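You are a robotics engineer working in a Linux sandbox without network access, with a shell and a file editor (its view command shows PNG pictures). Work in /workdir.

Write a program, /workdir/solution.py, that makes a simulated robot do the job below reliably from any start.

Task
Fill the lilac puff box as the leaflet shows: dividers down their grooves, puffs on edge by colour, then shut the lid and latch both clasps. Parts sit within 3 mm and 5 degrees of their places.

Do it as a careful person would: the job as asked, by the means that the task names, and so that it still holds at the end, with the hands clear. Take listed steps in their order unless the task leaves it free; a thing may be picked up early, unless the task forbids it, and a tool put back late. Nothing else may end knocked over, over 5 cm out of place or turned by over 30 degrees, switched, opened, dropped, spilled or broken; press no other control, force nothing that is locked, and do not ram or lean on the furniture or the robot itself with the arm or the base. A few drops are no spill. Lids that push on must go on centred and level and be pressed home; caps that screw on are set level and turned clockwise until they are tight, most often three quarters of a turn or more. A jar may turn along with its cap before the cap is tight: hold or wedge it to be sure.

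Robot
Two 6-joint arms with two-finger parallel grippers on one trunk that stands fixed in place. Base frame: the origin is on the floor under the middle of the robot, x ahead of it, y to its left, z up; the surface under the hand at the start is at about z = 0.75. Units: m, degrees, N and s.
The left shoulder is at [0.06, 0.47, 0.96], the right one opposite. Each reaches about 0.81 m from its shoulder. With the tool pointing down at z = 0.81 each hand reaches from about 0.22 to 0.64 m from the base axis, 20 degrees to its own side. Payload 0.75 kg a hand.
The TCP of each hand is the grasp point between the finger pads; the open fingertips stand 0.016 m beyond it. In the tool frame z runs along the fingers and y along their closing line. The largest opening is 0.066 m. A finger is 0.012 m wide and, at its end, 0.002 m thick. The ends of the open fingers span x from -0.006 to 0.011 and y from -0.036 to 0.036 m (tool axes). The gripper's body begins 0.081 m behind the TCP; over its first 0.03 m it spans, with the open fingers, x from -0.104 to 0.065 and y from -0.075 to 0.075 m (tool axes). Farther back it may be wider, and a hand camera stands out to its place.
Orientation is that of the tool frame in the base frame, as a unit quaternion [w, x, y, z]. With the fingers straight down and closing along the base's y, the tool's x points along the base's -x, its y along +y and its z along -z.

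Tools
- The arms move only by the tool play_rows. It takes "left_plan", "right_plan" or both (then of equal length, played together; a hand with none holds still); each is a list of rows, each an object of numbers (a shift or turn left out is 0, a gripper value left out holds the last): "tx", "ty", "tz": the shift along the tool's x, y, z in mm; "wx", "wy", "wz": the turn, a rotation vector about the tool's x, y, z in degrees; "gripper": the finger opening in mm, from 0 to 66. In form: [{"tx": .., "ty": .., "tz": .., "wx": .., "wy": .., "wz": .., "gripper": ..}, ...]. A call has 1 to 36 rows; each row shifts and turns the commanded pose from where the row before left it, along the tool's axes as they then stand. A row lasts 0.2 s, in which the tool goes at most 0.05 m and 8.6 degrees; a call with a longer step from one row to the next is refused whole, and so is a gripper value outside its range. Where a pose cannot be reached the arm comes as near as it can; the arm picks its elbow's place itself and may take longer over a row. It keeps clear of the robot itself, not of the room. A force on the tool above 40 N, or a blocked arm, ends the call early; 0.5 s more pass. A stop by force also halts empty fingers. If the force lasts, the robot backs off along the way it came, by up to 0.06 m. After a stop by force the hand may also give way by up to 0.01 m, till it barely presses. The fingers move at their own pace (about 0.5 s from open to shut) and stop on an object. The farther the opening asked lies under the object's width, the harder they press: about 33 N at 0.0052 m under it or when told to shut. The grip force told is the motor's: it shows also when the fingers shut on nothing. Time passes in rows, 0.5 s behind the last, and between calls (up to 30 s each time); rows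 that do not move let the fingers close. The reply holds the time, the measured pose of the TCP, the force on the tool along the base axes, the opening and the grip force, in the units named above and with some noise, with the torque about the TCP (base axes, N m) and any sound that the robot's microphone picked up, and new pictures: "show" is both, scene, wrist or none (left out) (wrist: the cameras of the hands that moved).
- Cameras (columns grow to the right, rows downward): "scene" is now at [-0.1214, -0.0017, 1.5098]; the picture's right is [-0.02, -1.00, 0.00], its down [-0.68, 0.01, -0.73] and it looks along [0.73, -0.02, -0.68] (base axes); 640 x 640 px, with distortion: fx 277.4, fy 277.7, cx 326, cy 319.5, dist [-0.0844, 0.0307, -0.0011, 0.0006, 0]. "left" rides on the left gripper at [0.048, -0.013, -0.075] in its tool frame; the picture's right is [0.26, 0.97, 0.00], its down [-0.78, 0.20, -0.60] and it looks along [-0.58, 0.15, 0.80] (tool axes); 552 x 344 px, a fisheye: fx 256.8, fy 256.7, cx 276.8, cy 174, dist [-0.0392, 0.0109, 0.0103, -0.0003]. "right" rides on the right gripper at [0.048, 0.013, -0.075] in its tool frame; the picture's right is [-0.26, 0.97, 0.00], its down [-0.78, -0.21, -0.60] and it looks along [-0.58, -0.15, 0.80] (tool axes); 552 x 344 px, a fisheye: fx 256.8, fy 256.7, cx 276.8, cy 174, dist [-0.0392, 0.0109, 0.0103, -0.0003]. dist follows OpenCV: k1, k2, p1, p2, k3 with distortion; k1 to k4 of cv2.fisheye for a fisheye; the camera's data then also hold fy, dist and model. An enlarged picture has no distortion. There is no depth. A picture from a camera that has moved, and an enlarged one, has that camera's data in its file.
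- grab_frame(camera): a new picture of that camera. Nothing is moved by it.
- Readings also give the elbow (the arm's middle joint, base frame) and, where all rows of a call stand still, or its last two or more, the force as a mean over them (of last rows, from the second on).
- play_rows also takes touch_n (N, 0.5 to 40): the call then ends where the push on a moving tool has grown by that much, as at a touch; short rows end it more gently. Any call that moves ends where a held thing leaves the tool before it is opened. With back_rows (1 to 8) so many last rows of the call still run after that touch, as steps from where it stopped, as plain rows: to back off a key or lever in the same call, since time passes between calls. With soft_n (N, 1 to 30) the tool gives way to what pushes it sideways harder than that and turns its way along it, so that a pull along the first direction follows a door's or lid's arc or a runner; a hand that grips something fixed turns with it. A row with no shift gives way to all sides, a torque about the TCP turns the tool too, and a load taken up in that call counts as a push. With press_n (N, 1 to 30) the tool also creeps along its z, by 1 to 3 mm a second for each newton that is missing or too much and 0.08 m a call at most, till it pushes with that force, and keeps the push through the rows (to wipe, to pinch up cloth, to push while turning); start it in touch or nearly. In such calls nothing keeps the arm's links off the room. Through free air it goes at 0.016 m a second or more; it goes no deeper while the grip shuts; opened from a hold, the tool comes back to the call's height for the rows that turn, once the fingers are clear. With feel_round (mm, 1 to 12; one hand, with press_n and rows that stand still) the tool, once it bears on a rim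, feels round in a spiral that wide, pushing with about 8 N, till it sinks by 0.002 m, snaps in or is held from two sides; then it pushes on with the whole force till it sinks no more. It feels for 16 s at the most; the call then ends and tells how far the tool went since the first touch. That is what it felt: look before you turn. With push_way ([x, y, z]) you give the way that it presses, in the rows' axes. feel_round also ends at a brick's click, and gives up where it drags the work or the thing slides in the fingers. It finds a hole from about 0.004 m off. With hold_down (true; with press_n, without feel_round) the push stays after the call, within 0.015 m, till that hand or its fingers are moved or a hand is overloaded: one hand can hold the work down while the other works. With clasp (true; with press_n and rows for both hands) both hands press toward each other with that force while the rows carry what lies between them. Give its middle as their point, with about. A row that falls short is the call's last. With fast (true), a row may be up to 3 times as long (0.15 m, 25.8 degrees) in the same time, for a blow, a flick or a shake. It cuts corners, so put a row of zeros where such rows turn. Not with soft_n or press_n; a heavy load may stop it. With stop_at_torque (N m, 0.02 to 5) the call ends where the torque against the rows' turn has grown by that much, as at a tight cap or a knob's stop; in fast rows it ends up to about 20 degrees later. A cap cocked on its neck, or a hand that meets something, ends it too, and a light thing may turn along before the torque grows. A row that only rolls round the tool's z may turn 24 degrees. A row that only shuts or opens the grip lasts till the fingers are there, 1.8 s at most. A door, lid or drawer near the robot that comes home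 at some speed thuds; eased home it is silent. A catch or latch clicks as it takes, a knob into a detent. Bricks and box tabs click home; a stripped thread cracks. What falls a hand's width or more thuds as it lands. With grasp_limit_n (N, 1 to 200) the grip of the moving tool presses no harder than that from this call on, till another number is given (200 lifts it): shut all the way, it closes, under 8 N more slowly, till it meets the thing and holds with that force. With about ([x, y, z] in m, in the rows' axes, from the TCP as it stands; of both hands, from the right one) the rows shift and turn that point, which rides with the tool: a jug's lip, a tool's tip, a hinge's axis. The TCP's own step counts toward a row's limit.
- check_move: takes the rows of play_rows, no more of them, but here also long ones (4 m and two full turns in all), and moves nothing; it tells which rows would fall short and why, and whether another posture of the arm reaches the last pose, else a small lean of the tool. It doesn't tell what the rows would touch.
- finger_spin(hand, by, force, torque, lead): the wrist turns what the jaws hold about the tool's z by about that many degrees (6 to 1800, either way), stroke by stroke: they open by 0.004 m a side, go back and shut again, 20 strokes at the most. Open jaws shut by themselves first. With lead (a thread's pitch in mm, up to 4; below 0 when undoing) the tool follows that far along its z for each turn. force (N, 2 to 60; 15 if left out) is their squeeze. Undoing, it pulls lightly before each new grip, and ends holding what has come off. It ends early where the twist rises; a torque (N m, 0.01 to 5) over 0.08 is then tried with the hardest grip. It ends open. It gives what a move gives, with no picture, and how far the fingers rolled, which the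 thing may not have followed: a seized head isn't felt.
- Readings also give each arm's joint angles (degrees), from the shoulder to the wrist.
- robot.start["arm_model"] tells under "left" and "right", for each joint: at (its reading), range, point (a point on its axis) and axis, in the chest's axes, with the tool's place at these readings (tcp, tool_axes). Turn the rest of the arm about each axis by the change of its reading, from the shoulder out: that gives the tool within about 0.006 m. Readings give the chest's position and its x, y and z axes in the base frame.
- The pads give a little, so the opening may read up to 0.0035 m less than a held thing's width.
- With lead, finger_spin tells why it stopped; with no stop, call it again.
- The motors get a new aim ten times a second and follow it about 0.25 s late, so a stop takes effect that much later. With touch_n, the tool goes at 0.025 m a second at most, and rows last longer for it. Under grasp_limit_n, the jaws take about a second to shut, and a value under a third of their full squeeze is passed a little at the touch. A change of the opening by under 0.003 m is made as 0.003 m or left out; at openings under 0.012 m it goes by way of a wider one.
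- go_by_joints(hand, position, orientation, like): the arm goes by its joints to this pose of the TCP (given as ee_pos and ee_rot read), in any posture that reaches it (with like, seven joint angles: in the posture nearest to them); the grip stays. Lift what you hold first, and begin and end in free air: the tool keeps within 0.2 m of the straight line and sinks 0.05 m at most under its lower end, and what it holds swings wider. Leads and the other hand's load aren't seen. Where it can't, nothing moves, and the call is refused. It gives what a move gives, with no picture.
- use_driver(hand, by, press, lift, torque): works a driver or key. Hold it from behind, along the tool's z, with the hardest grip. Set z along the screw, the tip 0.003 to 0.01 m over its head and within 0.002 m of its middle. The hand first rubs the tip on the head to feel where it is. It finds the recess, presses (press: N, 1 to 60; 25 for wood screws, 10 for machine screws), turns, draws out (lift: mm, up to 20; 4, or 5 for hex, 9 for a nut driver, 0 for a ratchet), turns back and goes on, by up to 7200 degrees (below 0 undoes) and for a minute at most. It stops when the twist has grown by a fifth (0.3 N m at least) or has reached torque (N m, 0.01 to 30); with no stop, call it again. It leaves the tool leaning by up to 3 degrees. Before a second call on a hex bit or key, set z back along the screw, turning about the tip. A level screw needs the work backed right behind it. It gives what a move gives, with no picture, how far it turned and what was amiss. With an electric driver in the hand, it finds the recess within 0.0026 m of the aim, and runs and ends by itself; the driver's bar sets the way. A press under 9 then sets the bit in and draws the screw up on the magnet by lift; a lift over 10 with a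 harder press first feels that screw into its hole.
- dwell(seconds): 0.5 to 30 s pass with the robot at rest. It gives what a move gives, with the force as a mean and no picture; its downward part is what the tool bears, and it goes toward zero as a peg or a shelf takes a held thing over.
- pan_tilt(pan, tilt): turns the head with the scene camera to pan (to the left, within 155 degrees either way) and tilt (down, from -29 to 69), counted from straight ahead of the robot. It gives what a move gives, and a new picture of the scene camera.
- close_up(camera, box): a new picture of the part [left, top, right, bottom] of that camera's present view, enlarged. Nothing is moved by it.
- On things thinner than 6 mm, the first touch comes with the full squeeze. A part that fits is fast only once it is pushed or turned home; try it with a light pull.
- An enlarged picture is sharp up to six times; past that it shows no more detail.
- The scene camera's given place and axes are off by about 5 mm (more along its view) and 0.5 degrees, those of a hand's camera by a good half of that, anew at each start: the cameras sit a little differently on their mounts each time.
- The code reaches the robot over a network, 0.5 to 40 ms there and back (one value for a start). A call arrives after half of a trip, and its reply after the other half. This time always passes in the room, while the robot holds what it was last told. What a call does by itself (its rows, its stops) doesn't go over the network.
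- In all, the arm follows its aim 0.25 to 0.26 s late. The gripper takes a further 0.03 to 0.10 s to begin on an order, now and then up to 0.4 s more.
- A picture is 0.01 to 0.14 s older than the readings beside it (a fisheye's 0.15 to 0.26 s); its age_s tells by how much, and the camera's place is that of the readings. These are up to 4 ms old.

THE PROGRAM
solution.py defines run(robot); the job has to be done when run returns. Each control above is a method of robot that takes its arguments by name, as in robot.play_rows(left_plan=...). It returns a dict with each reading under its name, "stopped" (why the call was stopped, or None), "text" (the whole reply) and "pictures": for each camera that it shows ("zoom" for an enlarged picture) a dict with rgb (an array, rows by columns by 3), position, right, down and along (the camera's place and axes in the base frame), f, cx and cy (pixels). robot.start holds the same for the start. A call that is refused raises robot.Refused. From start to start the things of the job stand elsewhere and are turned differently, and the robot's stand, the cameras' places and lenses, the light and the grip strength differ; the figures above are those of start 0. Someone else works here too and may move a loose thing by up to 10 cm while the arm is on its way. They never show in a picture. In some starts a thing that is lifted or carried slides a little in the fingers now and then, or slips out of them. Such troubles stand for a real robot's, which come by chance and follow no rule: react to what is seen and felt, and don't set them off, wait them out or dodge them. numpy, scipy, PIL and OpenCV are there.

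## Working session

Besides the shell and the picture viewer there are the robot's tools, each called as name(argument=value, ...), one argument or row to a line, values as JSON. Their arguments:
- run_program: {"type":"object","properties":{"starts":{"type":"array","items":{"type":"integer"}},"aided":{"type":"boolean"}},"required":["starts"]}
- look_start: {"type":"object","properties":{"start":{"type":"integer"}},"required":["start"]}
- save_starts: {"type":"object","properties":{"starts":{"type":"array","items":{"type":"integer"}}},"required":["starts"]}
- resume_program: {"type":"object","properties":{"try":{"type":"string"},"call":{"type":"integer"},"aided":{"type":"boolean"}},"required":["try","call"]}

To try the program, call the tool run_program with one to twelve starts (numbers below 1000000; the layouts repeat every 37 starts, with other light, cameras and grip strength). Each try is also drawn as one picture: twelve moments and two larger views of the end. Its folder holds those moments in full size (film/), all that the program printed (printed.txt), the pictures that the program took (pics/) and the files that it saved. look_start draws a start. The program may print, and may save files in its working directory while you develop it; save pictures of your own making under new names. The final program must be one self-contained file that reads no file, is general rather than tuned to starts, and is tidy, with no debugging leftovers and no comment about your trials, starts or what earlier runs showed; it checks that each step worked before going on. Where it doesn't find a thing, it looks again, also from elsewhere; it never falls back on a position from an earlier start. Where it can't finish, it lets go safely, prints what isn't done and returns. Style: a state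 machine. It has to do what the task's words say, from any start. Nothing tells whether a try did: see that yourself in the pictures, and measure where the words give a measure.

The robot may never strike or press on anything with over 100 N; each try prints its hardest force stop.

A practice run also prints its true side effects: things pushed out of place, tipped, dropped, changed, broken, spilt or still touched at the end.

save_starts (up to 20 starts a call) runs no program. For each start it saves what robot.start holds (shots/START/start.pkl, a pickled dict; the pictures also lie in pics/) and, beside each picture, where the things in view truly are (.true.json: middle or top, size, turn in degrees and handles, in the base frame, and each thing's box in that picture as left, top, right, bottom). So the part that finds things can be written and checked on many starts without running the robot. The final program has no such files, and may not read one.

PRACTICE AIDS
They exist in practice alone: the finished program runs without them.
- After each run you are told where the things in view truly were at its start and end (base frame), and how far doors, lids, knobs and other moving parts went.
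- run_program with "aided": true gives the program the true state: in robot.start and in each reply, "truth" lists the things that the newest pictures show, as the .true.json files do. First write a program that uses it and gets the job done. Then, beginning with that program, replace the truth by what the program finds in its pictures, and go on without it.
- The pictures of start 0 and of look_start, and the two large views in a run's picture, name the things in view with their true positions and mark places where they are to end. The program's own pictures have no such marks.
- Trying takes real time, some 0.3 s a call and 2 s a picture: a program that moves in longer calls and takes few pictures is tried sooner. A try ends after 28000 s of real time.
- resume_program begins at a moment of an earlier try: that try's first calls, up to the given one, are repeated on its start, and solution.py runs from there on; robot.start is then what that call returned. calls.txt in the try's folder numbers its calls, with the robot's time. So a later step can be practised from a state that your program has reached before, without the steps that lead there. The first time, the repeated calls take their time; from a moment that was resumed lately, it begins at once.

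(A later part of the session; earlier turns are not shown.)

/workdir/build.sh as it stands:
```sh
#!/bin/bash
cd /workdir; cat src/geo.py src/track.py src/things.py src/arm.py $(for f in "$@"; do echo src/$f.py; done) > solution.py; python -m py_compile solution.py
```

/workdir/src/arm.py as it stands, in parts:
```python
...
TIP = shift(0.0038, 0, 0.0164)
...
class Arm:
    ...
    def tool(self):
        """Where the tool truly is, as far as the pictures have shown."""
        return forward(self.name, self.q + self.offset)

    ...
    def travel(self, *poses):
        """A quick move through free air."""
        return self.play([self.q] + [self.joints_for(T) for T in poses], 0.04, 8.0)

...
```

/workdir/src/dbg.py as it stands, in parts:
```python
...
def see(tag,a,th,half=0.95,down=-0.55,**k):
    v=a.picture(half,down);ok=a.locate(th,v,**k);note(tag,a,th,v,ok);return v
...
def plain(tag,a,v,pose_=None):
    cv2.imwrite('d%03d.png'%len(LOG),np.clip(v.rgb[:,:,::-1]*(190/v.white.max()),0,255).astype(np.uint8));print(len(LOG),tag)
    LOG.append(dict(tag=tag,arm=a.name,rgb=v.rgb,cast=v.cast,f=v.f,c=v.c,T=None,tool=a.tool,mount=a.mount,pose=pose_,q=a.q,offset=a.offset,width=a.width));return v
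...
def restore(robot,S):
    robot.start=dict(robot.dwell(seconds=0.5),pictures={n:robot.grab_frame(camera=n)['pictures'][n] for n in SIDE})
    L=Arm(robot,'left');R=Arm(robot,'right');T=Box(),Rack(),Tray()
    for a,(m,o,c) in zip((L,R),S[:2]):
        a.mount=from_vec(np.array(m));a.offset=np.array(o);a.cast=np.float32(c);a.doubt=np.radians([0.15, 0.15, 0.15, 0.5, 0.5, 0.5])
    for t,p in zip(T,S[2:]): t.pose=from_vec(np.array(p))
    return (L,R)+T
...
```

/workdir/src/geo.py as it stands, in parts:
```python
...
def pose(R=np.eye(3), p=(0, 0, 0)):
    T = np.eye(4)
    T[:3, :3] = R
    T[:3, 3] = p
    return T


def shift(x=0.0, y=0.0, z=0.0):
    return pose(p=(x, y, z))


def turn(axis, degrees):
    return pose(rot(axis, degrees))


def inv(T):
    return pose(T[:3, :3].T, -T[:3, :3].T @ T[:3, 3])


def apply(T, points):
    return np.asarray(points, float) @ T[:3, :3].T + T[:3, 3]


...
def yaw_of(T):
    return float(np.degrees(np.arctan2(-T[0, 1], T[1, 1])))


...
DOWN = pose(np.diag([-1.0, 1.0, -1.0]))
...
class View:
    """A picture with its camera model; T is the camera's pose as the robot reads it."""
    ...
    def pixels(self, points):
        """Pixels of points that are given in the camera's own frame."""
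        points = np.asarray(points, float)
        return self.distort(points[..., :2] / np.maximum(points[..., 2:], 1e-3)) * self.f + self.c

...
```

```bash
cd /workdir && cat src/arm.py src/dbg.py
```

```text
# ---------------------------------------------------------------- one arm

TIP = shift(0.0038, 0, 0.0164)


class Trouble(Exception):
    """A step did not work out; the text says what was seen."""


def quaternion_pose(position, q):
    return pose(Rot.from_quat([q[1], q[2], q[3], q[0]]).as_matrix(), position)


def nominal_mount(name):
    s = SIDE[name]
    along = unit([-0.5768, 0.1527 * s, 0.8025])
    right = unit([0.2562 * s, 0.9666, 0.0])
    right = unit(right - along * (right @ along))
    return pose(np.column_stack([right, np.cross(along, right), along]), [0.0483, -0.0128 * s, -0.0742])


def lead(q, sense):
    """How far the command has to lie ahead of joints that move in the given sense, for weight and friction."""
    load = 1.6 * (UPPER_ARM[0] * np.cos(q[1]) + UPPER_ARM[1] * np.sin(q[1])) + FOREARM * np.sin(q[1] + q[2]) - 0.4
    sag = np.array([0, -0.8 - 1.7 * load, -0.5, 0, -0.05, 0])
    return np.radians(sag + sense * np.array([0.25, 0.53 + load, 0.37, 0.11, 0.08, 0.24]))


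def with_lead(goal, start):
    return goal + lead(goal, np.clip((goal - start) / np.radians(0.06), -1, 1))


class Arm:
    """Keeps the commanded joints and the calibration of one arm."""

    def __init__(self, robot, name):
        self.robot, self.name = robot, name
        self.mount = nominal_mount(name)
        self.offset = np.zeros(6)
        self.doubt = np.radians([0.3, 0.3, 0.3, 3.0, 3.0, 3.0])
        self.cast = self.held = None
        self.lens = View(robot.start['pictures'][name])
        self.read(robot.start)
        self.lose_track()

    def lose_track(self):
        self.command = self.q + lead(self.q, 0)
        self.unsure = np.full(6, np.radians(1.0) ** 2)

    def keep_track(self, start, last):
        """Corrects the reckoned command by where the joints have come to rest; last began the move's final leg."""
        moved = self.q - last
        stuck = np.abs(moved) < np.radians(0.2)
        ahead = np.clip(self.command - self.q, lead(self.q, -1), lead(self.q, 1))
        ahead = np.where(stuck, ahead, lead(self.q, np.sign(moved)))
        self.unsure += np.radians(0.03) ** 2 + (0.004 * np.abs(self.q - start).max()) ** 2
        gain = self.unsure / (self.unsure + np.radians(np.where(stuck, 0.3, 0.17)) ** 2)
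        self.command = self.command + gain * (self.q + ahead - self.command)
        self.unsure *= 1 - gain * ~stuck

    def read(self, reply):
        n = self.name
        self.reply = reply
        self.width = reply[n + '_gripper_width']
        self.force = np.array(reply.get(n + '_mean force', reply[n + '_force']), float)
        q = np.radians(np.array(reply[n + '_joint angles'], float)[[0, 1, 3, 4, 5, 6]])
        q[[0, 3, 5]] *= -SIDE[n]
        turned = quaternion_pose((0, 0, 0), reply[n + '_ee_rot'])

        def misfit(q):
            T = forward(n, q)
            elbow = shoulder(n) + rot('z', np.degrees(q[0])) @ rot('y', np.degrees(q[1])) @ [UPPER_ARM[0], 0, UPPER_ARM[1]]
            return np.r_[T[:3, 3] - reply[n + '_ee_pos'], elbow - reply[n + '_elbow'], 0.05 * to_vec(inv(turned) @ T)[3:]]

        r, J = slopes(misfit, q)
        self.q = q - np.linalg.solve(J.T @ J + 0.06 ** 2 * np.eye(6), J.T @ r)

    @property
    def tool(self):
        """Where the tool truly is, as far as the pictures have shown."""
        return forward(self.name, self.q + self.offset)

    def joints_for(self, T):
        q = inverse(self.name, T)
        if q is None or wrist_reach(self.name, T) > 0.602:
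            raise Trouble('the %s arm cannot reach %s' % (self.name, T[:3, 3].round(3)))
        return q - self.offset

    def rows_to(self, joints, step, spin=6.0):
        """Rows that lead the command through the given joint angles."""
        rows, q0 = [], self.command
        for q1 in joints:
            n = 1
            while True:
                path = [forward(self.name, q0 + (q1 - q0) * k / n) for k in range(n + 1)]
                moves = np.array([to_vec(inv(a) @ b) for a, b in zip(path, path[1:])])
                excess = max(np.linalg.norm(moves[:, :3], axis=1).max() / step,
                             np.degrees(np.linalg.norm(moves[:, 3:], axis=1).max()) / spin)
                if excess <= 1:
                    break
                n = max(n + 1, int(n * excess))
            for move in moves:
                values = np.r_[1000 * move[:3], np.degrees(move[3:])]
                rows.append(dict(zip(('tx', 'ty', 'tz', 'wx', 'wy', 'wz'), map(float, values))))
            q0 = q1
        return rows

    def play(self, path, step, spin, **options):
        """Leads the joints along a path that begins where they are; tells why it was stopped, if it was."""
        commands = [with_lead(path[1], path[0]) - path[1] + path[0]] + [with_lead(b, a) for a, b in zip(path, path[1:])]
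        rows = self.rows_to(commands, step, spin) + [{'tx': 0.0}] * 2
        for k in range(0, len(rows), 36):
            reply = self.robot.play_rows(**{self.name + '_plan': rows[k:k + 36]}, **options)
            self.read(reply)
            if reply['stopped']:
                print('STOP', self.name, reply['stopped'])
                self.lose_track()
                return reply['stopped']
        self.command = commands[-1]
        MOVES.append((self.name, path[-2], path[-1], self.command, self.q, step))
        self.keep_track(path[0], path[-2])
        return None

    def travel(self, *poses):
        """A quick move through free air."""
        return self.play([self.q] + [self.joints_for(T) for T in poses], 0.04, 8.0)

    def glide(self, goal, step=0.01, **options):
        """A slow, straight move."""
        start = self.tool
        way = to_vec(inv(start) @ goal)
        count = int(np.ceil(max(np.linalg.norm(way[:3]) / 0.025, np.linalg.norm(way[3:]) / 0.1, 1e-3)))
        path = [self.q] + [self.joints_for(start @ from_vec(way * k / count)) for k in range(1, count + 1)]
        return self.play(path, step, 4.0, **options)

    def off_by(self, goal):
        way = to_vec(inv(self.tool) @ goal)
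        return float(np.hypot(np.linalg.norm(way[:3]), 0.04 * np.linalg.norm(way[3:])))

    def settle(self, goal, within=0.0006, tries=3):
        for _ in range(tries):
            if self.off_by(goal) < within:
                return
            self.glide(goal)

    def grip(self, opening, **options):
        rows = [{'gripper': 1000.0 * opening}]
        self.read(self.robot.play_rows(**{self.name + '_plan': rows}, **options))

    def picture(self, half=0.95, down=-0.55, right=0.0):
        """An undistorted picture round a direction of the hand's camera."""
        ends = self.lens.pixels([[right - half, down, 1], [right + half, down, 1]])
        row = np.clip(ends[:, 1].mean(), 8, self.lens.h - 8)
        box = [max(ends[0, 0], 0), row - 6, min(ends[1, 0], self.lens.w), row + 6]
        reply = self.robot.close_up(camera=self.name, box=[int(round(v)) for v in box])
        return View(reply['pictures']['zoom'], self.cast)

    def calibrate(self, view):
        """Finds the camera's place on the hand from the fingertips' outline."""
        def edges(view, T, reach):
            return find_steps(view, -view.grey, T, finger_lines(inv(T)[:3, 3], self.width), reach, 0.08)

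        nominal = nominal_mount(self.name)
        fit = Fit(view, edges, lambda x: inv(nominal @ from_vec(x)), np.repeat([0.003, 0.005], 3), 24)
        if fit.share > 0.7:
            self.mount = inv(fit.T)
        return fit.share > 0.7

    def locate(self, thing, view, spread=(0.003, 0.003, 0.01), wide=False):
        """Fits a thing on the table and this arm's joint errors to a picture; tells whether it fitted."""
        def place(x):
            return inv(forward(self.name, self.q + self.offset + x[:6]) @ self.mount) @ thing.pose @ planar(x[6:])

        sigma = np.r_[self.doubt, spread]
        start = search(view, thing, place, sigma, 4000)[0] if wide else None
        self.fit = fit = Fit(view, thing.edges, place, sigma, np.ceil((0.13 if wide else 0.08) * view.f[0]), start)
        fit.blur = fit.doubt(lambda x: (inv(place(x)) @ inv(self.mount) @ TIP)[:3, 3])
        if fit.share < 0.45 or fit.count < 30:
            return False
        if self.cast is None:
            self.cast = view.white
        self.offset = self.offset + fit.x[:6]
        self.doubt = np.radians([0.15, 0.15, 0.15, 0.5, 0.5, 0.5])
        thing.pose = thing.pose @ planar(fit.x[6:])
        return True

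    def inspect(self, part, view):
        """Fits the pose of the held part to a picture; tells whether it fitted."""
        self.fit = fit = Fit(view, part.edges, lambda x: inv(self.mount) @ self.held @ part.form(x), part.play,
                             np.ceil(0.04 * view.f[0]))
        if fit.share < 0.5 or fit.count < 15:
            return False
        self.held = self.held @ from_vec(fit.x)
        return True

    def spot(self, part, guess, view, sigma):
        """The pose of a part near a guess as this arm's camera sees it, or None."""
        seen = inv(self.tool @ self.mount) @ guess
        self.fit = fit = Fit(view, part.edges, lambda x: seen @ part.form(x), sigma,
                             np.ceil(2.5 * sigma[:3].max() / seen[2, 3] * view.f[0] + 3))
        return guess @ from_vec(fit.x) if fit.share > 0.4 and fit.count >= 15 else None

import pickle
np.set_printoptions(precision=2,suppress=True,linewidth=200)
LOG=[];MOVES=[]
def hand_at(T,tilt): return T@turn('y',-tilt)@DOWN@inv(TIP)
def fmt(T): v=to_vec(T);return '%s %s'%((v[:3]*1000).round(1),np.degrees(v[3:]).round(1))
def note(tag,a,th,v,ok=None):
    f=a.fit
    print(len(LOG),tag,'ok' if ok else 'NO','s %.2f n %d b %.2f'%(f.share,f.count,f.blur*1000),'moved',fmt(inv(f.place(0*f.x))@f.T),'tip',fmt(inv(th.pose)@a.tool@TIP@DOWN))
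    im=np.clip(v.rgb[:,:,::-1]*(190/v.white.max()),0,255).astype(np.uint8).copy()
    for p,k in zip(v.pixels(apply(f.T,f.found[:,:3])),f.met):
        if abs(p).max()<3000: cv2.circle(im,(int(p[0]*16),int(p[1]*16)),14,(0,160,0) if k else (0,0,255),-1,cv2.LINE_AA,4)
    cv2.imwrite('d%03d.png'%len(LOG),im)
    LOG.append(dict(tag=tag,arm=a.name,rgb=v.rgb,cast=v.cast,f=v.f,c=v.c,T=f.T,tool=a.tool,mount=a.mount,pose=th.pose,q=a.q,offset=a.offset,width=a.width))
def see(tag,a,th,half=0.95,down=-0.55,**k):
    v=a.picture(half,down);ok=a.locate(th,v,**k);note(tag,a,th,v,ok);return v
def insp(a,part,v,frame):
    ok=a.inspect(part,v);f=a.fit
    print('    held','ok' if ok else 'NO','s %.2f n %d'%(f.share,f.count),fmt(a.held@DOWN),'at',fmt(inv(frame)@a.tool@a.held),f.x[6:])
    fn='d%03d.png'%(len(LOG)-1);im=cv2.imread(fn);LOG[-1]['held']=a.held
    for p,k in zip(v.pixels(apply(f.T,f.found[:,:3])),f.met):
        if abs(p).max()<3000: cv2.circle(im,(int(p[0]*16),int(p[1]*16)),14,(255,100,0) if k else (0,140,255),-1,cv2.LINE_AA,4)
    cv2.imwrite(fn,im);return ok
def setup(robot):
    L=Arm(robot,'left');R=Arm(robot,'right')
    for a in (L,R):
        print(a.calibrate(a.lens),fmt(inv(nominal_mount(a.name))@a.mount))
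        a.travel(shift(0.25,0.55*SIDE[a.name],1.02)@DOWN)
    v=View(robot.pan_tilt(pan=0,tilt=52)['pictures']['scene'])
    uv=v.project([[x,y,0.78] for x in (0.2,0.75) for y in (-0.55,0.62)])
    lo,hi=np.clip(uv.min(0),0,639),np.clip(uv.max(0),0,639)
    v=View(robot.close_up(camera='scene',box=[int(k) for k in (*lo,*hi)])['pictures']['zoom'])
    T=Box(),Rack(),Tray()
    for t in T: t.pose=find_on_table(v,t)
    return (L,R)+T
import builtins,sys
OUT=[]
def print(*a):
    OUT.append(' '.join(map(str,a)));open('out.txt','a').write(OUT[-1]+'\n')
def run(robot):
    try: main(robot)
    finally: pickle.dump(LOG,open('log.pkl','wb'));pickle.dump(MOVES,open('moves.pkl','wb'));print(('.'*99+'\n')*0)

def mark(a,v,col=(255,100,0)):
    f=a.fit;fn='d%03d.png'%(len(LOG)-1);im=cv2.imread(fn)
    for p,k in zip(v.pixels(apply(f.T,f.found[:,:3])),f.met):
        if abs(p).max()<3000: cv2.circle(im,(int(p[0]*16),int(p[1]*16)),14,col if k else (0,140,255),-1,cv2.LINE_AA,4)
    cv2.imwrite(fn,im)
def plain(tag,a,v,pose_=None):
    cv2.imwrite('d%03d.png'%len(LOG),np.clip(v.rgb[:,:,::-1]*(190/v.white.max()),0,255).astype(np.uint8));print(len(LOG),tag)
    LOG.append(dict(tag=tag,arm=a.name,rgb=v.rgb,cast=v.cast,f=v.f,c=v.c,T=None,tool=a.tool,mount=a.mount,pose=pose_,q=a.q,offset=a.offset,width=a.width));return v
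def spot(a,part,guess,v,sigma,frame):
    T=a.spot(part,guess,v,sigma);f=a.fit;mark(a,v,(255,0,255));LOG[-1].setdefault('spots',[]).append((part.name,guess,T))
    print('    spot',part.name,'s %.2f n %d'%(f.share,f.count),T is not None and fmt(inv(frame)@T),f.x[6:]);return T
def restore(robot,S):
    robot.start=dict(robot.dwell(seconds=0.5),pictures={n:robot.grab_frame(camera=n)['pictures'][n] for n in SIDE})
    L=Arm(robot,'left');R=Arm(robot,'right');T=Box(),Rack(),Tray()
    for a,(m,o,c) in zip((L,R),S[:2]):
        a.mount=from_vec(np.array(m));a.offset=np.array(o);a.cast=np.float32(c);a.doubt=np.radians([0.15, 0.15, 0.15, 0.5, 0.5, 0.5])
    for t,p in zip(T,S[2:]): t.pose=from_vec(np.array(p))
    return (L,R)+T
def dump(L,R,*T):
    print('S=',[[to_vec(a.mount).round(5).tolist(),a.offset.round(5).tolist(),[round(float(c),1) for c in a.cast]] for a in (L,R)]+[to_vec(t.pose).round(5).tolist() for t in T])
```

```bash
cd /workdir && cat src/x1.py && echo ------- && cat src/x4.py && echo ------ && cat src/x5.py && echo ---- && cat lib.py && cat dev.py && cat mont.py && tail -3 runs/015_start0/calls.txt && grep -a '^S=' runs/015_start0/out.txt && cat v/reach.txt
```

```text
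def main(robot):
    L,R,box,rack,tray=setup(robot)
    L.travel(hand_at(rack.pose@shift(0.02,0,0.2),0))
    see('rack high',L,rack,1.0,-0.3,spread=(0.012,0.012,0.02),wide=True)
    L.travel(hand_at(box.pose@shift(0.0,0.03,0.24),10))
    see('box high',L,box,1.0,-0.3,spread=(0.012,0.012,0.02),wide=True)
    dv=Divider()
    for k,g,tilt,dxs in ((4,4,20,(0,)),(3,3,10,(1.0,0)),(2,2,10,(-1.0,0)),(1,1,0,(1.8,-1.8,0)),(0,0,0,(0,))):
        D=lambda:rack.pose@shift(*rack.slots[k])
        L.grip(0.016)
        L.travel(hand_at(D()@shift(z=0.1),tilt),hand_at(D()@shift(z=0.05),tilt))
        see('rack near',L,rack)
        L.glide(hand_at(D()@shift(z=0.009),tilt));L.settle(hand_at(D()@shift(z=0.009),tilt))
        L.grip(0.0)
        see('rack gripped',L,rack)
        L.held=inv(L.tool)@D();print('held',fmt(L.held@DOWN),L.width)
        rack.full.discard(k)
        L.glide(shift(z=0.07)@L.tool)
        F=lambda:box.pose@shift(0,GROOVES[g],0.029)
        G=lambda z,x=0:F()@shift(x/1000,0,z)@inv(L.held)
        L.travel(G(0.085))
        insp(L,dv,see('box high',L,box),F())
        for dx in dxs:
            for it in range(2):
                L.settle(G(0.061,dx),0.0004)
                insp(L,dv,see('hover %s'%dx,L,box,0.7),F())
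            L.glide(G(0.050,dx),0.005);print(L.force,L.width)
            insp(L,dv,see('in',L,box,0.7),F())
            if dx: L.glide(G(0.064,dx))
        for z in (0.025,0.004):
            print(L.glide(G(z),0.008),L.force,L.width)
            insp(L,dv,see('deep',L,box),F())
        L.grip(0.012)
        L.glide(shift(z=0.06)@L.tool)
        see('after',L,box)
    L.travel(shift(0.25,0.5,1.0)@DOWN)
    R.travel(hand_at(tray.pose@shift(0.0,0,0.25),0))
    see('tray high',R,tray,1.0,-0.3,spread=(0.012,0.012,0.02),wide=True)
    R.travel(hand_at(box.pose@shift(0.0,-0.08,0.24),10))
    see('box high',R,box,1.0,-0.3,wide=True)
    pickle.dump((L.__dict__|{'robot':0,'reply':0,'fit':0,'lens':0},R.__dict__|{'robot':0,'reply':0,'fit':0,'lens':0},box.pose,rack.pose,tray.pose),open('state.pkl','wb'))
-------

S=[[[0.04797, -0.01175, -0.07261, -0.54399, -0.41771, 1.26581], [0.00194, 0.00239, -0.00102, -0.024, -0.00372, -0.02385], [163.1, 156.8, 149.4]], [[0.04909, 0.01126, -0.07577, -0.44713, -0.584, 1.75911], [-0.00049, -0.00116, -0.00092, -0.00599, 0.01197, 0.01662], [124.3, 125.7, 120.9]], [0.39467, 0.03721, 0.75, 0.0, 0.0, -0.08809], [0.30182, 0.32354, 0.75, 0.0, 0.0, -0.07415], [0.40361, -0.26469, 0.75, 0.0, 0.0, 0.31319]]


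SG=np.r_[0.003,0.003,0.002,np.radians([3,0.01,3]),0.05]
SEAT=np.r_[0.004,0.002,0.0004,np.radians([2,0.01,2]),0.05]
def pinch(P,tilt,over=0.0205): return hand_at(P@shift(z=over),tilt)@shift(z=0.0035)
def tilt_for(name,T):
    for t in range(0,45,5):
        if wrist_reach(name,hand_at(T,t))<0.59: return t
    return 99
def pick(R,tray,k,puff,tilt,later,force):
    P=lambda:tray.pose@shift(*tray.slots[k])
    G=lambda z:shift(z=z)@pinch(P()@turn('y',later-tilt),later)
    R.grip(0.028)
    R.travel(G(0.08),G(0.03))
    v=see('tray near',R,tray);Q=spot(R,puff,P(),v,SG,P())
    R.glide(G(0));print('off',R.off_by(G(0)));R.settle(G(0),0.0015)
    R.grip(0.0,grasp_limit_n=force);print(R.width,R.reply['right_gripper_force'])
    R.held=inv(R.tool)@P()@turn('y',later-tilt);print('held',fmt(R.held@DOWN))
    tray.full.discard(k)
    R.glide(shift(z=0.075)@R.tool,0.02);puff.squash=R.width/0.016
    insp(R,puff,plain('lifted',R,R.picture()),P());print(R.width)
def put(A,box,puff,y,drop):
    F=lambda:box.pose@shift(0,y,0.031)
    G=lambda z:F()@shift(0,0,z)@inv(A.held)
    A.travel(G(0.09),G(0.065))
    insp(A,puff,see('box high',A,box),F())
    A.glide(G(0.03));print('off',A.off_by(G(0.03)),A.force)
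    insp(A,puff,see('half',A,box),F())
    A.glide(G(drop));print('off',A.off_by(G(drop)),A.force);A.settle(G(drop),0.0009)
    insp(A,puff,see('deep',A,box),F());at=inv(F())@A.tool@A.held
    w=A.width;A.grip(0.019);puff.squash=0.97
    spot(A,puff,F(),see('released',A,box),SEAT,F())
    A.glide(shift(z=0.04)@A.tool)
    T=spot(A,puff,F(),see('after',A,box),SEAT,F())
    print('RESULT',A.name,puff.name,'%.1f'%(y*1000),fmt(at),T is not None and fmt(inv(F())@T),'%.1f'%(w*1000))
def hand_over(R,L,p,later,force):
    H=flat_pose(0.3,0.06,0.98,35)
    L.grip(0.03)
    R.travel(pinch(H@turn('y',-78),0))
    Q=pose(H[:3,:3],(R.tool@R.held)[:3,3])@turn('y',25+later)
    T=lambda d:pinch(Q,later)@shift(z=-d)
    L.travel(T(0.1),T(0.035))
    Q=spot(L,p,Q,plain('meet',L,L.picture()),SG*[2,2,3,1,1,1,1],Q)
    L.glide(T(0.0));print('off',L.off_by(T(0)))
    Q=spot(L,p,Q,plain('meet',L,L.picture()),SG*.5,Q)
    L.settle(T(0),0.0015)
    L.held=inv(L.tool)@Q;L.held[1,3]=0
    L.grip(0.0,grasp_limit_n=force);print(L.width,L.force,R.force)
    R.grip(0.03);R.travel(R.tool@shift(z=-0.05),shift(0.33,-0.25,1.0)@DOWN);L.read(R.reply);p.squash=L.width/0.016
def main(robot):
    L,R,box,rack,tray=restore(robot,S);box.dividers=set(range(5))
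    where=dict(brown=(4,11),purple=(2,9),pink=(0,7),yellow=(5,10),green=(1,6),blue=(3,8))
    for c,(colour,slots) in enumerate(where.items()):
        for k,s in zip(slots,(1,-1)):
            y=0.11-0.044*c+s*0.0095;p=Puff(colour);force=12 if c%2==0 else 200
            tl,tr=(tilt_for(n,box.pose@shift(0,y,0.14)) for n in SIDE);tp=tilt_for('right',tray.pose@shift(*tray.slots[k])@shift(z=0.1))
            print('==',colour,k,tl,tr,tp,force)
            if tr<=25:
                if L.tool[1,3]<0.3: L.travel(shift(z=0.06)@L.tool,shift(0.28,0.4,1.0)@DOWN)
                pick(R,tray,k,p,max(tp,tr),tr,force);put(R,box,p,y,0.009+0.004*np.sin(np.radians(tr)));R.travel(shift(z=0.05)@R.tool)
            else:
                L.travel(shift(z=0.06)@L.tool,shift(0.3,0.25,1.04)@DOWN)
                pick(R,tray,k,p,tp,0,force);hand_over(R,L,p,tl,force);put(L,box,p,y,0.009+0.004*np.sin(np.radians(tl)))
    dump(L,R,box,rack,tray)
------

S=[[[0.04797, -0.01175, -0.07261, -0.54399, -0.41771, 1.26581], [0.00194, 0.00239, -0.00102, -0.024, -0.00372, -0.02385], [163.1, 156.8, 149.4]], [[0.04909, 0.01126, -0.07577, -0.44713, -0.584, 1.75911], [-0.00049, -0.00116, -0.00092, -0.00599, 0.01197, 0.01662], [124.3, 125.7, 120.9]], [0.39467, 0.03721, 0.75, 0.0, 0.0, -0.08809], [0.30182, 0.32354, 0.75, 0.0, 0.0, -0.07415], [0.40361, -0.26469, 0.75, 0.0, 0.0, 0.31319]]


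SG=np.r_[0.003,0.003,0.002,np.radians([3,0.01,3]),0.05]
SEAT=np.r_[0.004,0.002,0.0004,np.radians([2,0.01,2]),0.05]
def pinch(P,tilt,over=0.0205): return hand_at(P@shift(z=over),tilt)@shift(z=0.0035)
def tilt_for(name,T):
    for t in range(0,45,5):
        if wrist_reach(name,hand_at(T,t))<0.59: return t
    return 99
def pick(R,tray,k,puff,tilt,later,force):
    P=lambda:tray.pose@shift(*tray.slots[k])
    G=lambda z:shift(z=z)@pinch(P()@turn('y',later-tilt),later)
    R.grip(0.028)
    R.travel(G(0.08),G(0.03))
    v=see('tray near',R,tray);Q=spot(R,puff,P(),v,SG,P())
    R.glide(G(0));print('off',R.off_by(G(0)));R.settle(G(0),0.0015)
    R.grip(0.0,grasp_limit_n=force);print(R.width,R.reply['right_gripper_force'])
    R.held=inv(R.tool)@P()@turn('y',later-tilt);print('held',fmt(R.held@DOWN))
    tray.full.discard(k)
    R.glide(shift(z=0.075)@R.tool,0.02);puff.squash=R.width/0.016
    insp(R,puff,plain('lifted',R,R.picture()),P());print(R.width)
def put(A,box,puff,y,drop):
    F=lambda:box.pose@shift(0,y,0.031)
    G=lambda z:F()@shift(0,0,z)@inv(A.held)
    A.travel(G(0.09),G(0.065))
    insp(A,puff,see('box high',A,box),F())
    A.glide(G(0.03));print('off',A.off_by(G(0.03)),A.force)
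    insp(A,puff,see('half',A,box),F())
    A.glide(G(drop));print('off',A.off_by(G(drop)),A.force);A.settle(G(drop),0.0009)
    insp(A,puff,see('deep',A,box),F());at=inv(F())@A.tool@A.held
    w=A.width;A.grip(0.019);puff.squash=0.97
    spot(A,puff,F(),see('released',A,box),SEAT,F())
    A.glide(shift(z=0.04)@A.tool)
    T=spot(A,puff,F(),see('after',A,box),SEAT,F())
    print('RESULT',A.name,puff.name,'%.1f'%(y*1000),fmt(at),T is not None and fmt(inv(F())@T),'%.1f'%(w*1000))
def hand_over(R,L,p,later,force):
    H=flat_pose(0.3,0.06,0.98,35)
    L.grip(0.03)
    R.travel(pinch(H@turn('y',-78),0))
    Q=pose(H[:3,:3],(R.tool@R.held)[:3,3])@turn('y',25+later)
    T=lambda d:pinch(Q,later)@shift(z=-d)
    L.travel(T(0.1),T(0.035))
    Q=spot(L,p,Q,plain('meet',L,L.picture()),SG*[2,2,3,1,1,1,1],Q)
    L.glide(T(0.0));print('off',L.off_by(T(0)))
    Q=spot(L,p,Q,plain('meet',L,L.picture()),SG*.5,Q)
    L.settle(T(0),0.0015)
    L.held=inv(L.tool)@Q;L.held[1,3]=0
    L.grip(0.0,grasp_limit_n=force);print(L.width,L.force,R.force)
    R.grip(0.03);R.travel(R.tool@shift(z=-0.05),shift(0.33,-0.25,1.0)@DOWN);L.read(R.reply);p.squash=L.width/0.016

def redrop(A,box,puff,y,T,spin,drop,tilt,wait=False):
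    F=lambda:box.pose@shift(0,y,0.031)
    P=F()@shift(*(inv(F())@T)[:2,3])
    A.grip(0.021);A.glide(pinch(P,tilt));A.settle(pinch(P,tilt),0.0012)
    A.grip(0.0);A.held=inv(A.tool)@P;puff.squash=A.width/0.016
    G=lambda:F()@shift(z=drop)@turn('y',spin)@inv(A.held)
    A.glide(G());A.settle(G(),0.001,2)
    insp(A,puff,see('deep',A,box),F());at=inv(F())@A.tool@A.held
    A.grip(0.02);puff.squash=0.97
    T=spot(A,puff,F(),see('released',A,box),SEAT,F());T1=T
    if wait:
        A.robot.dwell(seconds=3);T1=spot(A,puff,F(),see('waited',A,box),SEAT,F())
    print('RESULT',A.name,'spin %.1f'%np.degrees(to_vec(at)[4]),'z %.1f'%(at[2,3]*1000),'dx %.1f'%(1000*((inv(F())@T)[0,3]-at[0,3])),'later %.1f'%(1000*((inv(F())@T1)[0,3]-at[0,3])),'dy %.1f'%(1000*((inv(F())@T)[1,3]-at[1,3])))
    return T1
def main(robot):
    L,R,box,rack,tray=restore(robot,S);box.dividers=set(range(5))
    p=Puff('yellow');y=-0.022;F=lambda:box.pose@shift(0,y,0.031)
    pick(R,tray,5,p,15,15,200);put(R,box,p,y,0.01)
    T=spot(R,p,F(),see('x',R,box),SEAT,F())
    for i,sp in enumerate((0,0,0,2,-2,4,-4,6,-6,8,-8,10,-10,0)): T=redrop(R,box,p,y,T,sp,0.01,15,i<3)
    for d in (0.003,0.003,0.02,0.02): T=redrop(R,box,p,y,T,0,d,15)
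    R.travel(shift(z=0.08)@R.tool,shift(0.33,-0.25,1.0)@DOWN)
    L.travel(hand_at(F()@shift(z=0.12),10));see('x',L,box);L.glide(hand_at(F()@shift(z=0.05),10))
    T=spot(L,p,F(),see('x',L,box),SEAT,F())
    for i,sp in enumerate((0,0,0,3,-3,0)): T=redrop(L,box,p,y,T,sp,0.01,10,i<2)
----
from dev import *
for f in('geo','track','things','arm'):exec(open(f'/workdir/src/{f}.py').read())
from mont import mont
np.set_printoptions(precision=2)
def logview(e,cast=None):
    return View(dict(rgb=e['rgb'],right=[1,0,0],down=[0,1,0],along=[0,0,1],position=[0,0,0],f=e['f'][0],cx=e['c'][0],cy=e['c'][1]),e.get('cast',cast))
def fmt(T): v=to_vec(T);return '%s %s'%((v[:3]*1000).round(1),np.degrees(v[3:]).round(1))
def fake(e):
    a=Arm.__new__(Arm);a.name=e['arm'];a.q=e['q'];a.offset=e['offset'];a.mount=e['mount'];a.cast=e.get('cast');a.doubt=np.radians([.15]*3+[.5]*3);a.width=e['width'];return a
import json,cv2,numpy as np,sys,glob,pickle
sys.path.insert(0,'/workdir/src')
np.set_printoptions(precision=4,suppress=True,linewidth=200)
def load(path):
    path=path.replace('.png','').replace('.json','')
    d=json.load(open(path+'.json')); d['rgb']=cv2.imread(path+'.png')[:,:,::-1].copy()
    return d
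def crop(path,x0,y0,x1,y1,s,grid=20,gain=1.0):
    im=cv2.imread(path) if isinstance(path,str) else path
    im=cv2.resize(im[y0:y1,x0:x1],None,fx=s,fy=s,interpolation=cv2.INTER_CUBIC)
    im=np.clip(im*float(gain),0,255).astype(np.uint8)
    if grid:
        for x in range((x0//grid+1)*grid,x1,grid):
            cv2.line(im,(int((x-x0+.5)*s),0),(int((x-x0+.5)*s),6),(0,0,255),1);cv2.putText(im,str(x),(int((x-x0)*s)-10,16),0,0.35,(0,0,255),1)
        for y in range((y0//grid+1)*grid,y1,grid):
            cv2.line(im,(0,int((y-y0+.5)*s)),(6,int((y-y0+.5)*s)),(0,0,255),1);cv2.putText(im,str(y),(8,int((y-y0)*s)+4),0,0.35,(0,0,255),1)
    return im
def rectify(v,T,origin,ex,ey,xr,yr,s,gain=1.0,img=None,tick=5):
    """T: object in camera. ex/ey unit axes in the object frame, ranges in mm; ey points up in the output"""
    xs=np.arange(xr[0],xr[1],1/s);ys=np.arange(yr[1],yr[0],-1/s)
    P=(np.array(origin)+xs[None,:,None]*np.array(ex)+ys[:,None,None]*np.array(ey))/1000
    uv=v.pixels(P@T[:3,:3].T+T[:3,3]).astype(np.float32)
    o=cv2.remap(v.rgb[:,:,::-1].copy() if img is None else img,uv[...,0],uv[...,1],cv2.INTER_CUBIC).astype(float)
    if gain!=1: m=o.mean((0,1));o=(o-m)*gain+m
    o=np.clip(o,0,255).astype(np.uint8)
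    for x in range(int(np.ceil(xr[0]/tick))*tick,int(xr[1]),tick):
        u=int((x-xr[0])*s);cv2.line(o,(u,0),(u,8),(0,0,255),1);cv2.putText(o,str(x),(u-8,20),0,.35,(0,0,255))
    for y in range(int(np.ceil(yr[0]/tick))*tick,int(yr[1]),tick):
        u=int((yr[1]-y)*s);cv2.line(o,(0,u),(8,u),(0,0,255),1);cv2.putText(o,str(y),(10,u+4),0,.35,(0,0,255))
    return o
def draw(v,T,found,gain=1.3,s=1):
    import builtins
    im=np.clip(v.rgb[:,:,::-1]*gain,0,255).astype(np.uint8).copy()
    if s!=1: im=cv2.resize(im,None,fx=s,fy=s,interpolation=cv2.INTER_CUBIC)
    P=v.pixels(found[:,:3]@T[:3,:3].T+T[:3,3])
    ok=(abs(np.sum((P-found[:,3:5])*found[:,5:7],1))<1)&(found[:,7]>0) if found.shape[1]==8 else np.ones(len(P),bool)
    for p,k in zip((P+.5)*s-.5,ok):
        if abs(p).max()<3000: cv2.circle(im,(int(p[0]*16),int(p[1]*16)),14,(0,160,0) if k else (0,0,255),-1,cv2.LINE_AA,4)
    return im
def plot(panels,out='/workdir/v/a.png',W=1300,H=140,lim=None):
    ims=[]
    for i,series in enumerate(panels):
        im=np.full((H,W,3),255,np.uint8);al=np.concatenate([np.asarray(s,float) for s in series]);lo,hi=lim or (np.nanmin(al),np.nanmax(al));hi+=1e-9
        Y=lambda y:int(H-8-(y-lo)/(hi-lo)*(H-16));st=10**np.floor(np.log10((hi-lo)/1.5));st*=1 if (hi-lo)/st<7 else 2
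        for y in np.arange(np.ceil(lo/st)*st,hi,st): cv2.line(im,(35,Y(y)),(W,Y(y)),(215,215,215));cv2.putText(im,'%.3g'%round(y,6),(0,Y(y)+4),0,.35,(0,0,0))
        for s,c in zip(series,((255,0,0),(0,0,255),(0,150,0),(0,0,0))):
            p=np.array([[40+k*(W-50)/max(len(s)-1,1),Y(y)] for k,y in enumerate(s)]).astype(int);cv2.polylines(im,[p],False,c,1,cv2.LINE_AA)
            for x in p: cv2.circle(im,tuple(map(int,x)),2,c,-1)
        im[-1]=0;ims.append(im)
    cv2.imwrite(out,np.vstack(ims))
import sys,cv2,numpy as np
def mont(files,out,cols=2,scale=1.0,gain=1.0,label=True):
    ims=[]
    for f in files:
        im=cv2.imread(f) if isinstance(f,str) else f
        if scale!=1: im=cv2.resize(im,None,fx=scale,fy=scale,interpolation=cv2.INTER_AREA if scale<1 else cv2.INTER_CUBIC)
        im=np.clip(im.astype(float)*gain,0,255).astype(np.uint8)
        if label and isinstance(f,str): cv2.putText(im,f.split('/')[-1][:-4],(3,12),0,0.45,(0,0,255),1)
        ims.append(im)
    h=max(i.shape[0] for i in ims); w=max(i.shape[1] for i in ims)
    rows=(len(ims)+cols-1)//cols
    M=np.zeros((rows*h,cols*w,3),np.uint8)
    for k,im in enumerate(ims):
        M[k//cols*h:k//cols*h+im.shape[0],k%cols*w:k%cols*w+im.shape[1]]=im
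    cv2.imwrite(out,M)
if __name__=='__main__':
    mont(sys.argv[5:],sys.argv[1],int(sys.argv[2]),float(sys.argv[3]),float(sys.argv[4]))
522 721.2 s play_rows
523 721.2 s close_up
524 722.9 s play_rows
S= [[[0.04797, -0.01175, -0.07261, -0.54399, -0.41771, 1.26581], [0.00489, 3e-05, -0.00238, -0.04343, -0.00022, -0.02695], [163.1, 156.8, 149.4]], [[0.04909, 0.01126, -0.07577, -0.44713, -0.584, 1.75911], [0.00058, 0.00113, -0.00101, -0.00372, 0.00807, 0.01434], [124.3, 125.7, 120.9]], [0.39195, 0.03331, 0.75, 0.0, 0.0, -0.08297], [0.30182, 0.32354, 0.75, 0.0, 0.0, -0.07415], [0.40825, -0.26315, 0.75, 0.0, 0.0, 0.31122]]
0 groove L 00001 R ..300  comp L 000012 R ..4100  rack 00000  tray R 0000/0000/0000 L ..../..../....
1 groove L 00024 R ..421  comp L 00013. R ...310  rack 00000  tray R 0000/0000/0000 L ..../..../....
2 groove L 00001 R ..410  comp L 000002 R ...300  rack 00000  tray R 0000/0000/0000 L ..../..../4...
3 groove L 00012 R ..400  comp L 000013 R ...200  rack 00000  tray R 0000/0000/0000 L ..../..../....
4 groove L 00000 R ...20  comp L 000000 R ....00  rack 00000  tray R 0000/0000/0000 L ..../..../....
5 groove L 00002 R ....3  comp L 000013 R ....43  rack 00000  tray R 0000/0000/0000 L ..../..../....
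6 groove L 0013. R 20000  comp L 0002.. R 310000  rack 00000  tray R 0000/0000/0000 L ..../..../....
7 groove L 0124. R 40000  comp L 0023.. R .20000  rack 00000  tray R 0000/0000/0000 L ..../..../....
8 groove L 00002 R .4210  comp L 000004 R ..3100  rack 00000  tray R 0000/0000/0000 L ..../..../....
9 groove L 004.. R 32100  comp L 002... R 432100  rack 00000  tray R 0000/0000/0000 L ..../..../....
10 groove L 0124. R ..300  comp L 01234. R ..4200  rack 00000  tray R 0000/0000/0000 L ..../..../....
11 groove L 00001 R .3210  comp L 00000. R .42100  rack 00000  tray R 0000/0000/0000 L ..../..../....
12 groove L 00000 R ...42  comp L 000000 R ....31  rack 00000  tray R 1000/0000/0000 L ..../..../3...
13 groove L 00000 R .2000  comp L 000000 R .31000  rack 00000  tray R 0000/0000/0000 L ..../..../....
14 groove L 00024 R ...43  comp L 00013. R ....43  rack 00000  tray R 1000/0000/0000 L ..../..../....
15 groove L 00000 R ...10  comp L 000000 R ...300  rack 00000  tray R 0000/0000/0000 L ..../..../....
16 groove L 00001 R ...20  comp L 000002 R ...300  rack 00000  tray R 0000/0000/0000 L ..../..../....
17 groove L 00002 R ...31  comp L 000013 R ...420  rack 00000  tray R 3211/0000/0000 L ..../..../....
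18 groove L 00002 R 31000  comp L 00000. R 321000  rack 00000  tray R 0000/0000/0000 L ..../..../....
19 groove L 00000 R ...40  comp L 000000 R ....20  rack 00000  tray R 0000/0000/0000 L ..../..../3...
20 groove L 00001 R ..410  comp L 000012 R ...310  rack 00000  tray R 0000/0000/0000 L ..../..../....
21 groove L 00000 R .....  comp L 000000 R .....4  rack 00000  tray R 0000/0000/0000 L ..../..../....
22 groove L 00000 R ..421  comp L 000000 R ...310  rack 00000  tray R 0000/0000/0000 L ..../4.../13..
23 groove L 00012 R ...10  comp L 000123 R ...300  rack 00000  tray R 0000/0000/0000 L ..../..../....
24 groove L 00000 R ..320  comp L 000001 R ..4210  rack 00000  tray R 0000/0000/0000 L ..../..../4...
25 groove L 00012 R .....  comp L 000013 R ......  rack 00000  tray R 3210/0000/0000 L ..../..../2...
26 groove L 000.. R 10000  comp L 0003.. R 200000  rack 00000  tray R 0000/0000/0000 L ..../..../....
27 groove L 001.. R .4332  comp L 0004.. R ..4322  rack 00000  tray R 0000/0000/0000 L ..../..../....
28 groove L 002.. R 43211  comp L 000... R .43211  rack 00000  tray R 0000/0000/0000 L ..../..../....
29 groove L 00000 R ..432  comp L 000001 R ...432  rack 00000  tray R 0000/0000/0000 L ..../4.../14..
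30 groove L 0014. R 42100  comp L 0002.. R .32000  rack 00000  tray R 0000/0000/0000 L ..../..../....
31 groove L 00001 R .....  comp L 000012 R .....4  rack 00000  tray R 3211/0000/0000 L ..../..../....
32 groove L 00000 R ....3  comp L 000000 R .....2  rack 00000  tray R 0000/0000/0000 L 4.../1.../0...
33 groove L 00001 R .....  comp L 000002 R .....4  rack 00000  tray R 3210/0000/0000 L ..../..../4...
34 groove L 00000 R ....4  comp L 000000 R .....3  rack 00000  tray R 2100/0000/0000 L ..../..../....
35 groove L 002.. R 31000  comp L 0014.. R 420000  rack 00000  tray R 0000/0000/0000 L ..../..../....
36 groove L 00000 R ...31  comp L 000001 R ...420  rack 00000  tray R 0000/0000/0000 L ..../3.../1...
```

```bash
cd /workdir && ls runs/015_start0 | head -20; ls runs/015_start0/film; ls runs; cat shots/0/pics/*scene*.true.json | head -c 6000
```

```text
calls.txt
d000.png
d001.png
d002.png
d003.png
d004.png
d005.png
d006.png
d007.png
d008.png
d009.png
d010.png
d011.png
d012.png
d013.png
d014.png
d015.png
d016.png
d017.png
d018.png
00_264s.png
01_297s.png
02_314s.png
03_351s.png
04_389s.png
05_432s.png
06_455s.png
07_507s.png
08_563s.png
09_627s.png
10_661s.png
11_723s.png
003_start0
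004_start0
005_start0
006_start0
007_start0
008_start1
008_start12
008_start14
008_start17
008_start2
008_start20
008_start26
008_start6
009_start0
010_start0
011_start0
012_start0
012_start40
012_start81
013_start0
014_start0
015_start0
016_start0
{"time_s": 0.0, "things": [{"name": "lilac puff box", "centre": [0.388, 0.049, 0.779], "size": [0.268, 0.105, 0.059], "yaw": -95.0, "tilt": 0, "foot_top_z": [0.75, 0.809], "box": [260, 357, 349, 400]}, {"name": "divider", "centre": [0.305, 0.407, 0.785], "size": [0.002, 0.093, 0.054], "yaw": -95.0, "tilt": 0, "foot_top_z": [0.758, 0.812], "box": [174, 384, 194, 419]}, {"name": "divider", "centre": [0.302, 0.369, 0.785], "size": [0.002, 0.093, 0.054], "yaw": -95.0, "tilt": 0, "foot_top_z": [0.758, 0.812], "box": [187, 385, 205, 420]}, {"name": "divider", "centre": [0.299, 0.331, 0.785], "size": [0.002, 0.093, 0.054], "yaw": -95.0, "tilt": 0, "foot_top_z": [0.758, 0.812], "box": [200, 386, 217, 421]}, {"name": "divider", "centre": [0.295, 0.293, 0.785], "size": [0.002, 0.093, 0.054], "yaw": -95.0, "tilt": 0, "foot_top_z": [0.758, 0.812], "box": [214, 387, 228, 422]}, {"name": "divider", "centre": [0.292, 0.255, 0.785], "size": [0.002, 0.093, 0.054], "yaw": -95.0, "tilt": 0, "foot_top_z": [0.758, 0.812], "box": [227, 388, 240, 423]}, {"name": "brown cushion puff", "centre": [0.38, -0.189, 0.785], "size": [0.054, 0.054, 0.016], "yaw": 18.0, "tilt": 90, "foot_top_z": [0.756, 0.814], "box": [375, 370, 387, 387]}, {"name": "brown cushion puff", "centre": [0.504, -0.313, 0.785], "size": [0.054, 0.054, 0.016], "yaw": 18.0, "tilt": 90, "foot_top_z": [0.756, 0.814], "box": [404, 340, 416, 356]}, {"name": "purple cushion puff", "centre": [0.336, -0.312, 0.785], "size": [0.054, 0.054, 0.016], "yaw": 18.0, "tilt": 90, "foot_top_z": [0.756,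 0.814], "box": [417, 380, 430, 398]}, {"name": "purple cushion puff", "centre": [0.473, -0.214, 0.785], "size": [0.054, 0.054, 0.016], "yaw": 18.0, "tilt": 90, "foot_top_z": [0.756, 0.814], "box": [379, 347, 390, 364]}, {"name": "pink cushion puff", "centre": [0.428, -0.338, 0.785], "size": [0.054, 0.054, 0.016], "yaw": 18.0, "tilt": 90, "foot_top_z": [0.756, 0.814], "box": [417, 356, 430, 374]}, {"name": "pink cushion puff", "centre": [0.304, -0.213, 0.785], "size": [0.054, 0.054, 0.016], "yaw": 18.0, "tilt": 90, "foot_top_z": [0.756, 0.814], "box": [387, 390, 400, 409]}, {"name": "yellow cushion puff", "centre": [0.396, -0.238, 0.785], "size": [0.054, 0.054, 0.016], "yaw": 18.0, "tilt": 90, "foot_top_z": [0.756, 0.814], "box": [390, 365, 402, 382]}, {"name": "yellow cushion puff", "centre": [0.488, -0.264, 0.785], "size": [0.054, 0.054, 0.016], "yaw": 18.0, "tilt": 90, "foot_top_z": [0.756, 0.814], "box": [392, 344, 403, 359]}, {"name": "green cushion puff", "centre": [0.32, -0.263, 0.785], "size": [0.054, 0.054, 0.016], "yaw": 18.0, "tilt": 90, "foot_top_z": [0.756, 0.814], "box": [402, 385, 415, 403]}, {"name": "green cushion puff", "centre": [0.412, -0.288, 0.785], "size": [0.054, 0.054, 0.016], "yaw": 18.0, "tilt": 90, "foot_top_z": [0.756, 0.814], "box": [403, 361, 416, 378]}]}
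```

View /workdir/runs/015_start0/film/11_723s.png

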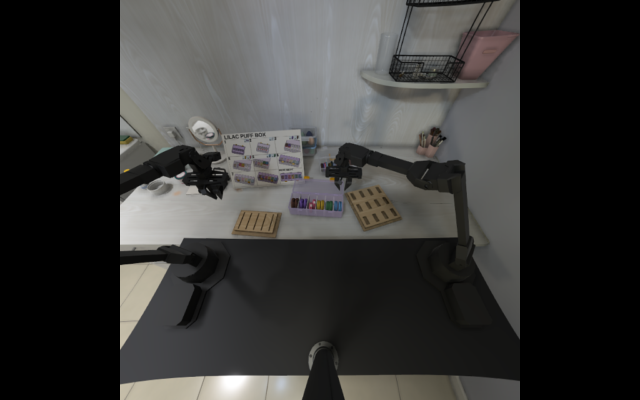

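```bash
cd /workdir && ls runs/015_start0 | grep -v '^d[0-9]'; ls runs/015_start0/pics | tail -5; ls v; cat runs/015_start0/printed.txt | tail -30
```

```text
calls.txt
film
film.png
log.pkl
out.txt
pics
printed.txt
solution.py
572_zoom.png
574_zoom.json
574_zoom.png
576_zoom.json
576_zoom.png
a.png
b.png
boxfit.pkl
m0.png
m1.png
m2.png
rackfit.pkl
reach.txt
trayfit.pkl
```

```bash
cd /workdir && S=$(grep -a '^S=' runs/015_start0/out.txt | sed 's/^S= /S=/') && cat > src/s15.py <<EOF

$S
EOF
cat > src/x6.py <<'EOF'

def aim(point,heading,tilt,roll=0):
    """fingertip at point; tool leans 'tilt' from down, pointing along heading (deg about z)"""
    return pose(p=point)@turn('z',heading)@turn('y',-tilt)@DOWN@turn('z',roll)@inv(TIP)
def zoom_at(a,P,half):
    T=a.tool@a.mount;p=apply(inv(T),P);uv=a.lens.pixels(p);r=half/np.linalg.norm(p)*257
    b=[uv[0]-r,uv[1]-r,uv[0]+r,uv[1]+r];b=np.clip(b,0,[552,344,552,344])
    return View(a.robot.close_up(camera=a.name,box=[int(v) for v in b])['pictures']['zoom'],a.cast)
def main(robot):
    L,R,box,rack,tray=restore(robot,S);box.dividers=set(range(5))
    R.travel(shift(z=0.08)@R.tool,shift(0.25,-0.5,1.0)@DOWN)
    B=lambda x,y,z:apply(box.pose,np.array([x,y,z])/1000)
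    yaw=yaw_of(box.pose)
    L.travel(aim(B(20,80,200),yaw,15));see('box',L,box)
    L.travel(aim(B(130,75,120),yaw,20));see('lid',L,box);plain('clasp',L,zoom_at(L,B(160,75,58),0.035),box.pose)
    L.travel(aim(B(150,130,110),yaw-90,50));see('side',L,box);plain('clasp',L,zoom_at(L,B(160,75,58),0.035),box.pose)
    L.travel(aim(B(160,150,70),yaw-90,65));see('side',L,box);plain('clasp',L,zoom_at(L,B(160,75,58),0.03),box.pose);plain('hinge',L,zoom_at(L,B(53,130,58),0.03),box.pose)
    L.travel(aim(B(100,150,130),yaw-90,55),aim(B(-55,150,70),yaw-90,65));see('side',L,box);plain('catch',L,zoom_at(L,B(-50,75,50),0.03),box.pose)
    L.travel(aim(B(-55,120,130),yaw-45,45),aim(B(-75,75,70),yaw,30));see('front',L,box);plain('catch',L,zoom_at(L,B(-50,75,50),0.03),box.pose)
EOF
./build.sh dbg s15 x6
```

```text
(no output)
```

resume_program(
  try="015_start0",
  call=524,
)

```text
start 0: the program ran to its end; ended at 750 s after 22 calls; force stops 0; side effects: none; picture: runs/017_start0/film.png
truly, at the start (base frame, m): lilac puff box middle [0.388, 0.049, 0.779], turned -95.0 degrees; divider middle [0.305, 0.407, 0.785], turned -95.0 degrees; divider middle [0.302, 0.369, 0.785], turned -95.0 degrees; divider middle [0.299, 0.331, 0.785], turned -95.0 degrees; divider middle [0.295, 0.293, 0.785], turned -95.0 degrees; divider middle [0.292, 0.255, 0.785], turned -95.0 degrees; brown cushion puff middle [0.38, -0.189, 0.785], turned 18.0 degrees; brown cushion puff middle [0.504, -0.313, 0.785], turned 18.0 degrees; purple cushion puff middle [0.336, -0.312, 0.785], turned 18.0 degrees; purple cushion puff middle [0.473, -0.214, 0.785], turned 18.0 degrees; pink cushion puff middle [0.428, -0.338, 0.785], turned 18.0 degrees; pink cushion puff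 middle [0.304, -0.213, 0.785], turned 18.0 degrees; yellow cushion puff middle [0.396, -0.238, 0.785], turned 18.0 degrees; yellow cushion puff middle [0.488, -0.264, 0.785], turned 18.0 degrees; green cushion puff middle [0.32, -0.263, 0.785], turned 18.0 degrees; green cushion puff middle [0.412, -0.288, 0.785], turned 18.0 degrees
truly, at the end (base frame, m): lilac puff box middle [0.378, 0.04, 0.779], turned -92.0 degrees; divider middle [0.384, 0.127, 0.781], turned -92.0 degrees; divider middle [0.382, 0.083, 0.781], turned -92.0 degrees; divider middle [0.38, 0.04, 0.781], turned -93.0 degrees; divider middle [0.379, -0.004, 0.781], turned -92.0 degrees; divider middle [0.377, -0.048, 0.781], turned -92.0 degrees; brown cushion puff middle [0.38, 0.16, 0.781], turned -1.0 degrees; brown cushion puff middle [0.381, 0.141, 0.781], turned -4.0 degrees; purple cushion puff middle [0.38, 0.113, 0.781], turned -2.0 degrees; purple cushion puff middle [0.392, 0.095, 0.781], turned -2.0 degrees; pink cushion puff middle [0.381, 0.049, 0.781], turned -3.0 degrees; pink cushion puff middle [0.401, 0.069, 0.781], turned -5.0 degrees; yellow cushion puff middle [0.391, 0.028, 0.781], turned -4.0 degrees; yellow cushion puff middle [0.487, -0.26, 0.785], turned -48.0 degrees; green cushion puff middle [0.384, -0.018, 0.78], turned -3.0 degrees; green cushion puff middle [0.388, -0.034, 0.78], turned -3.0 degrees
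```

```bash
cd /workdir && cat runs/017_start0/out.txt | cut -c1-200; python mont.py v/a.png 3 0.8 1.0 runs/017_start0/d00[0-8].png
```

```text
0 box ok s 0.62 n 88 b 0.87 moved [-0.  0.  0.] [0. 0. 0.] tip [ 28.1  76.2 197.1] [  0.9 -15.2  -2.5]
1 lid ok s 0.94 n 30 b 4.11 moved [ 0. -0. -0.] [-0. -0. -0.] tip [135.7  76.3 122.5] [ -0.7 -20.3  -1.1]
2 clasp
3 side ok s 0.74 n 101 b 0.61 moved [0. 0. 0.] [ 0. -0. -0.] tip [154.7 130.  105.7] [-41.1 -37.4 -84.7]
4 clasp
5 side NO s 0.36 n 36 b 6.63 moved [-6.   1.3 -1.3] [ 0.2  0.2 -0.5] tip [157.9 145.1  71.1] [-51.8 -49.8 -82.2]
6 clasp
7 hinge
8 side ok s 0.53 n 100 b 2.74 moved [-0. -0. -0.] [ 0. -0. -0.] tip [-55.5 145.8  74.1] [-51.8 -50.3 -82.2]
9 catch
10 front NO s 0.28 n 21 b 1.14 moved [ 0.7 -1.6 -3.3] [0.6 0.3 0.2] tip [-74.5  73.7  70. ] [ -1.1 -29.5  -2. ]
11 catch
```

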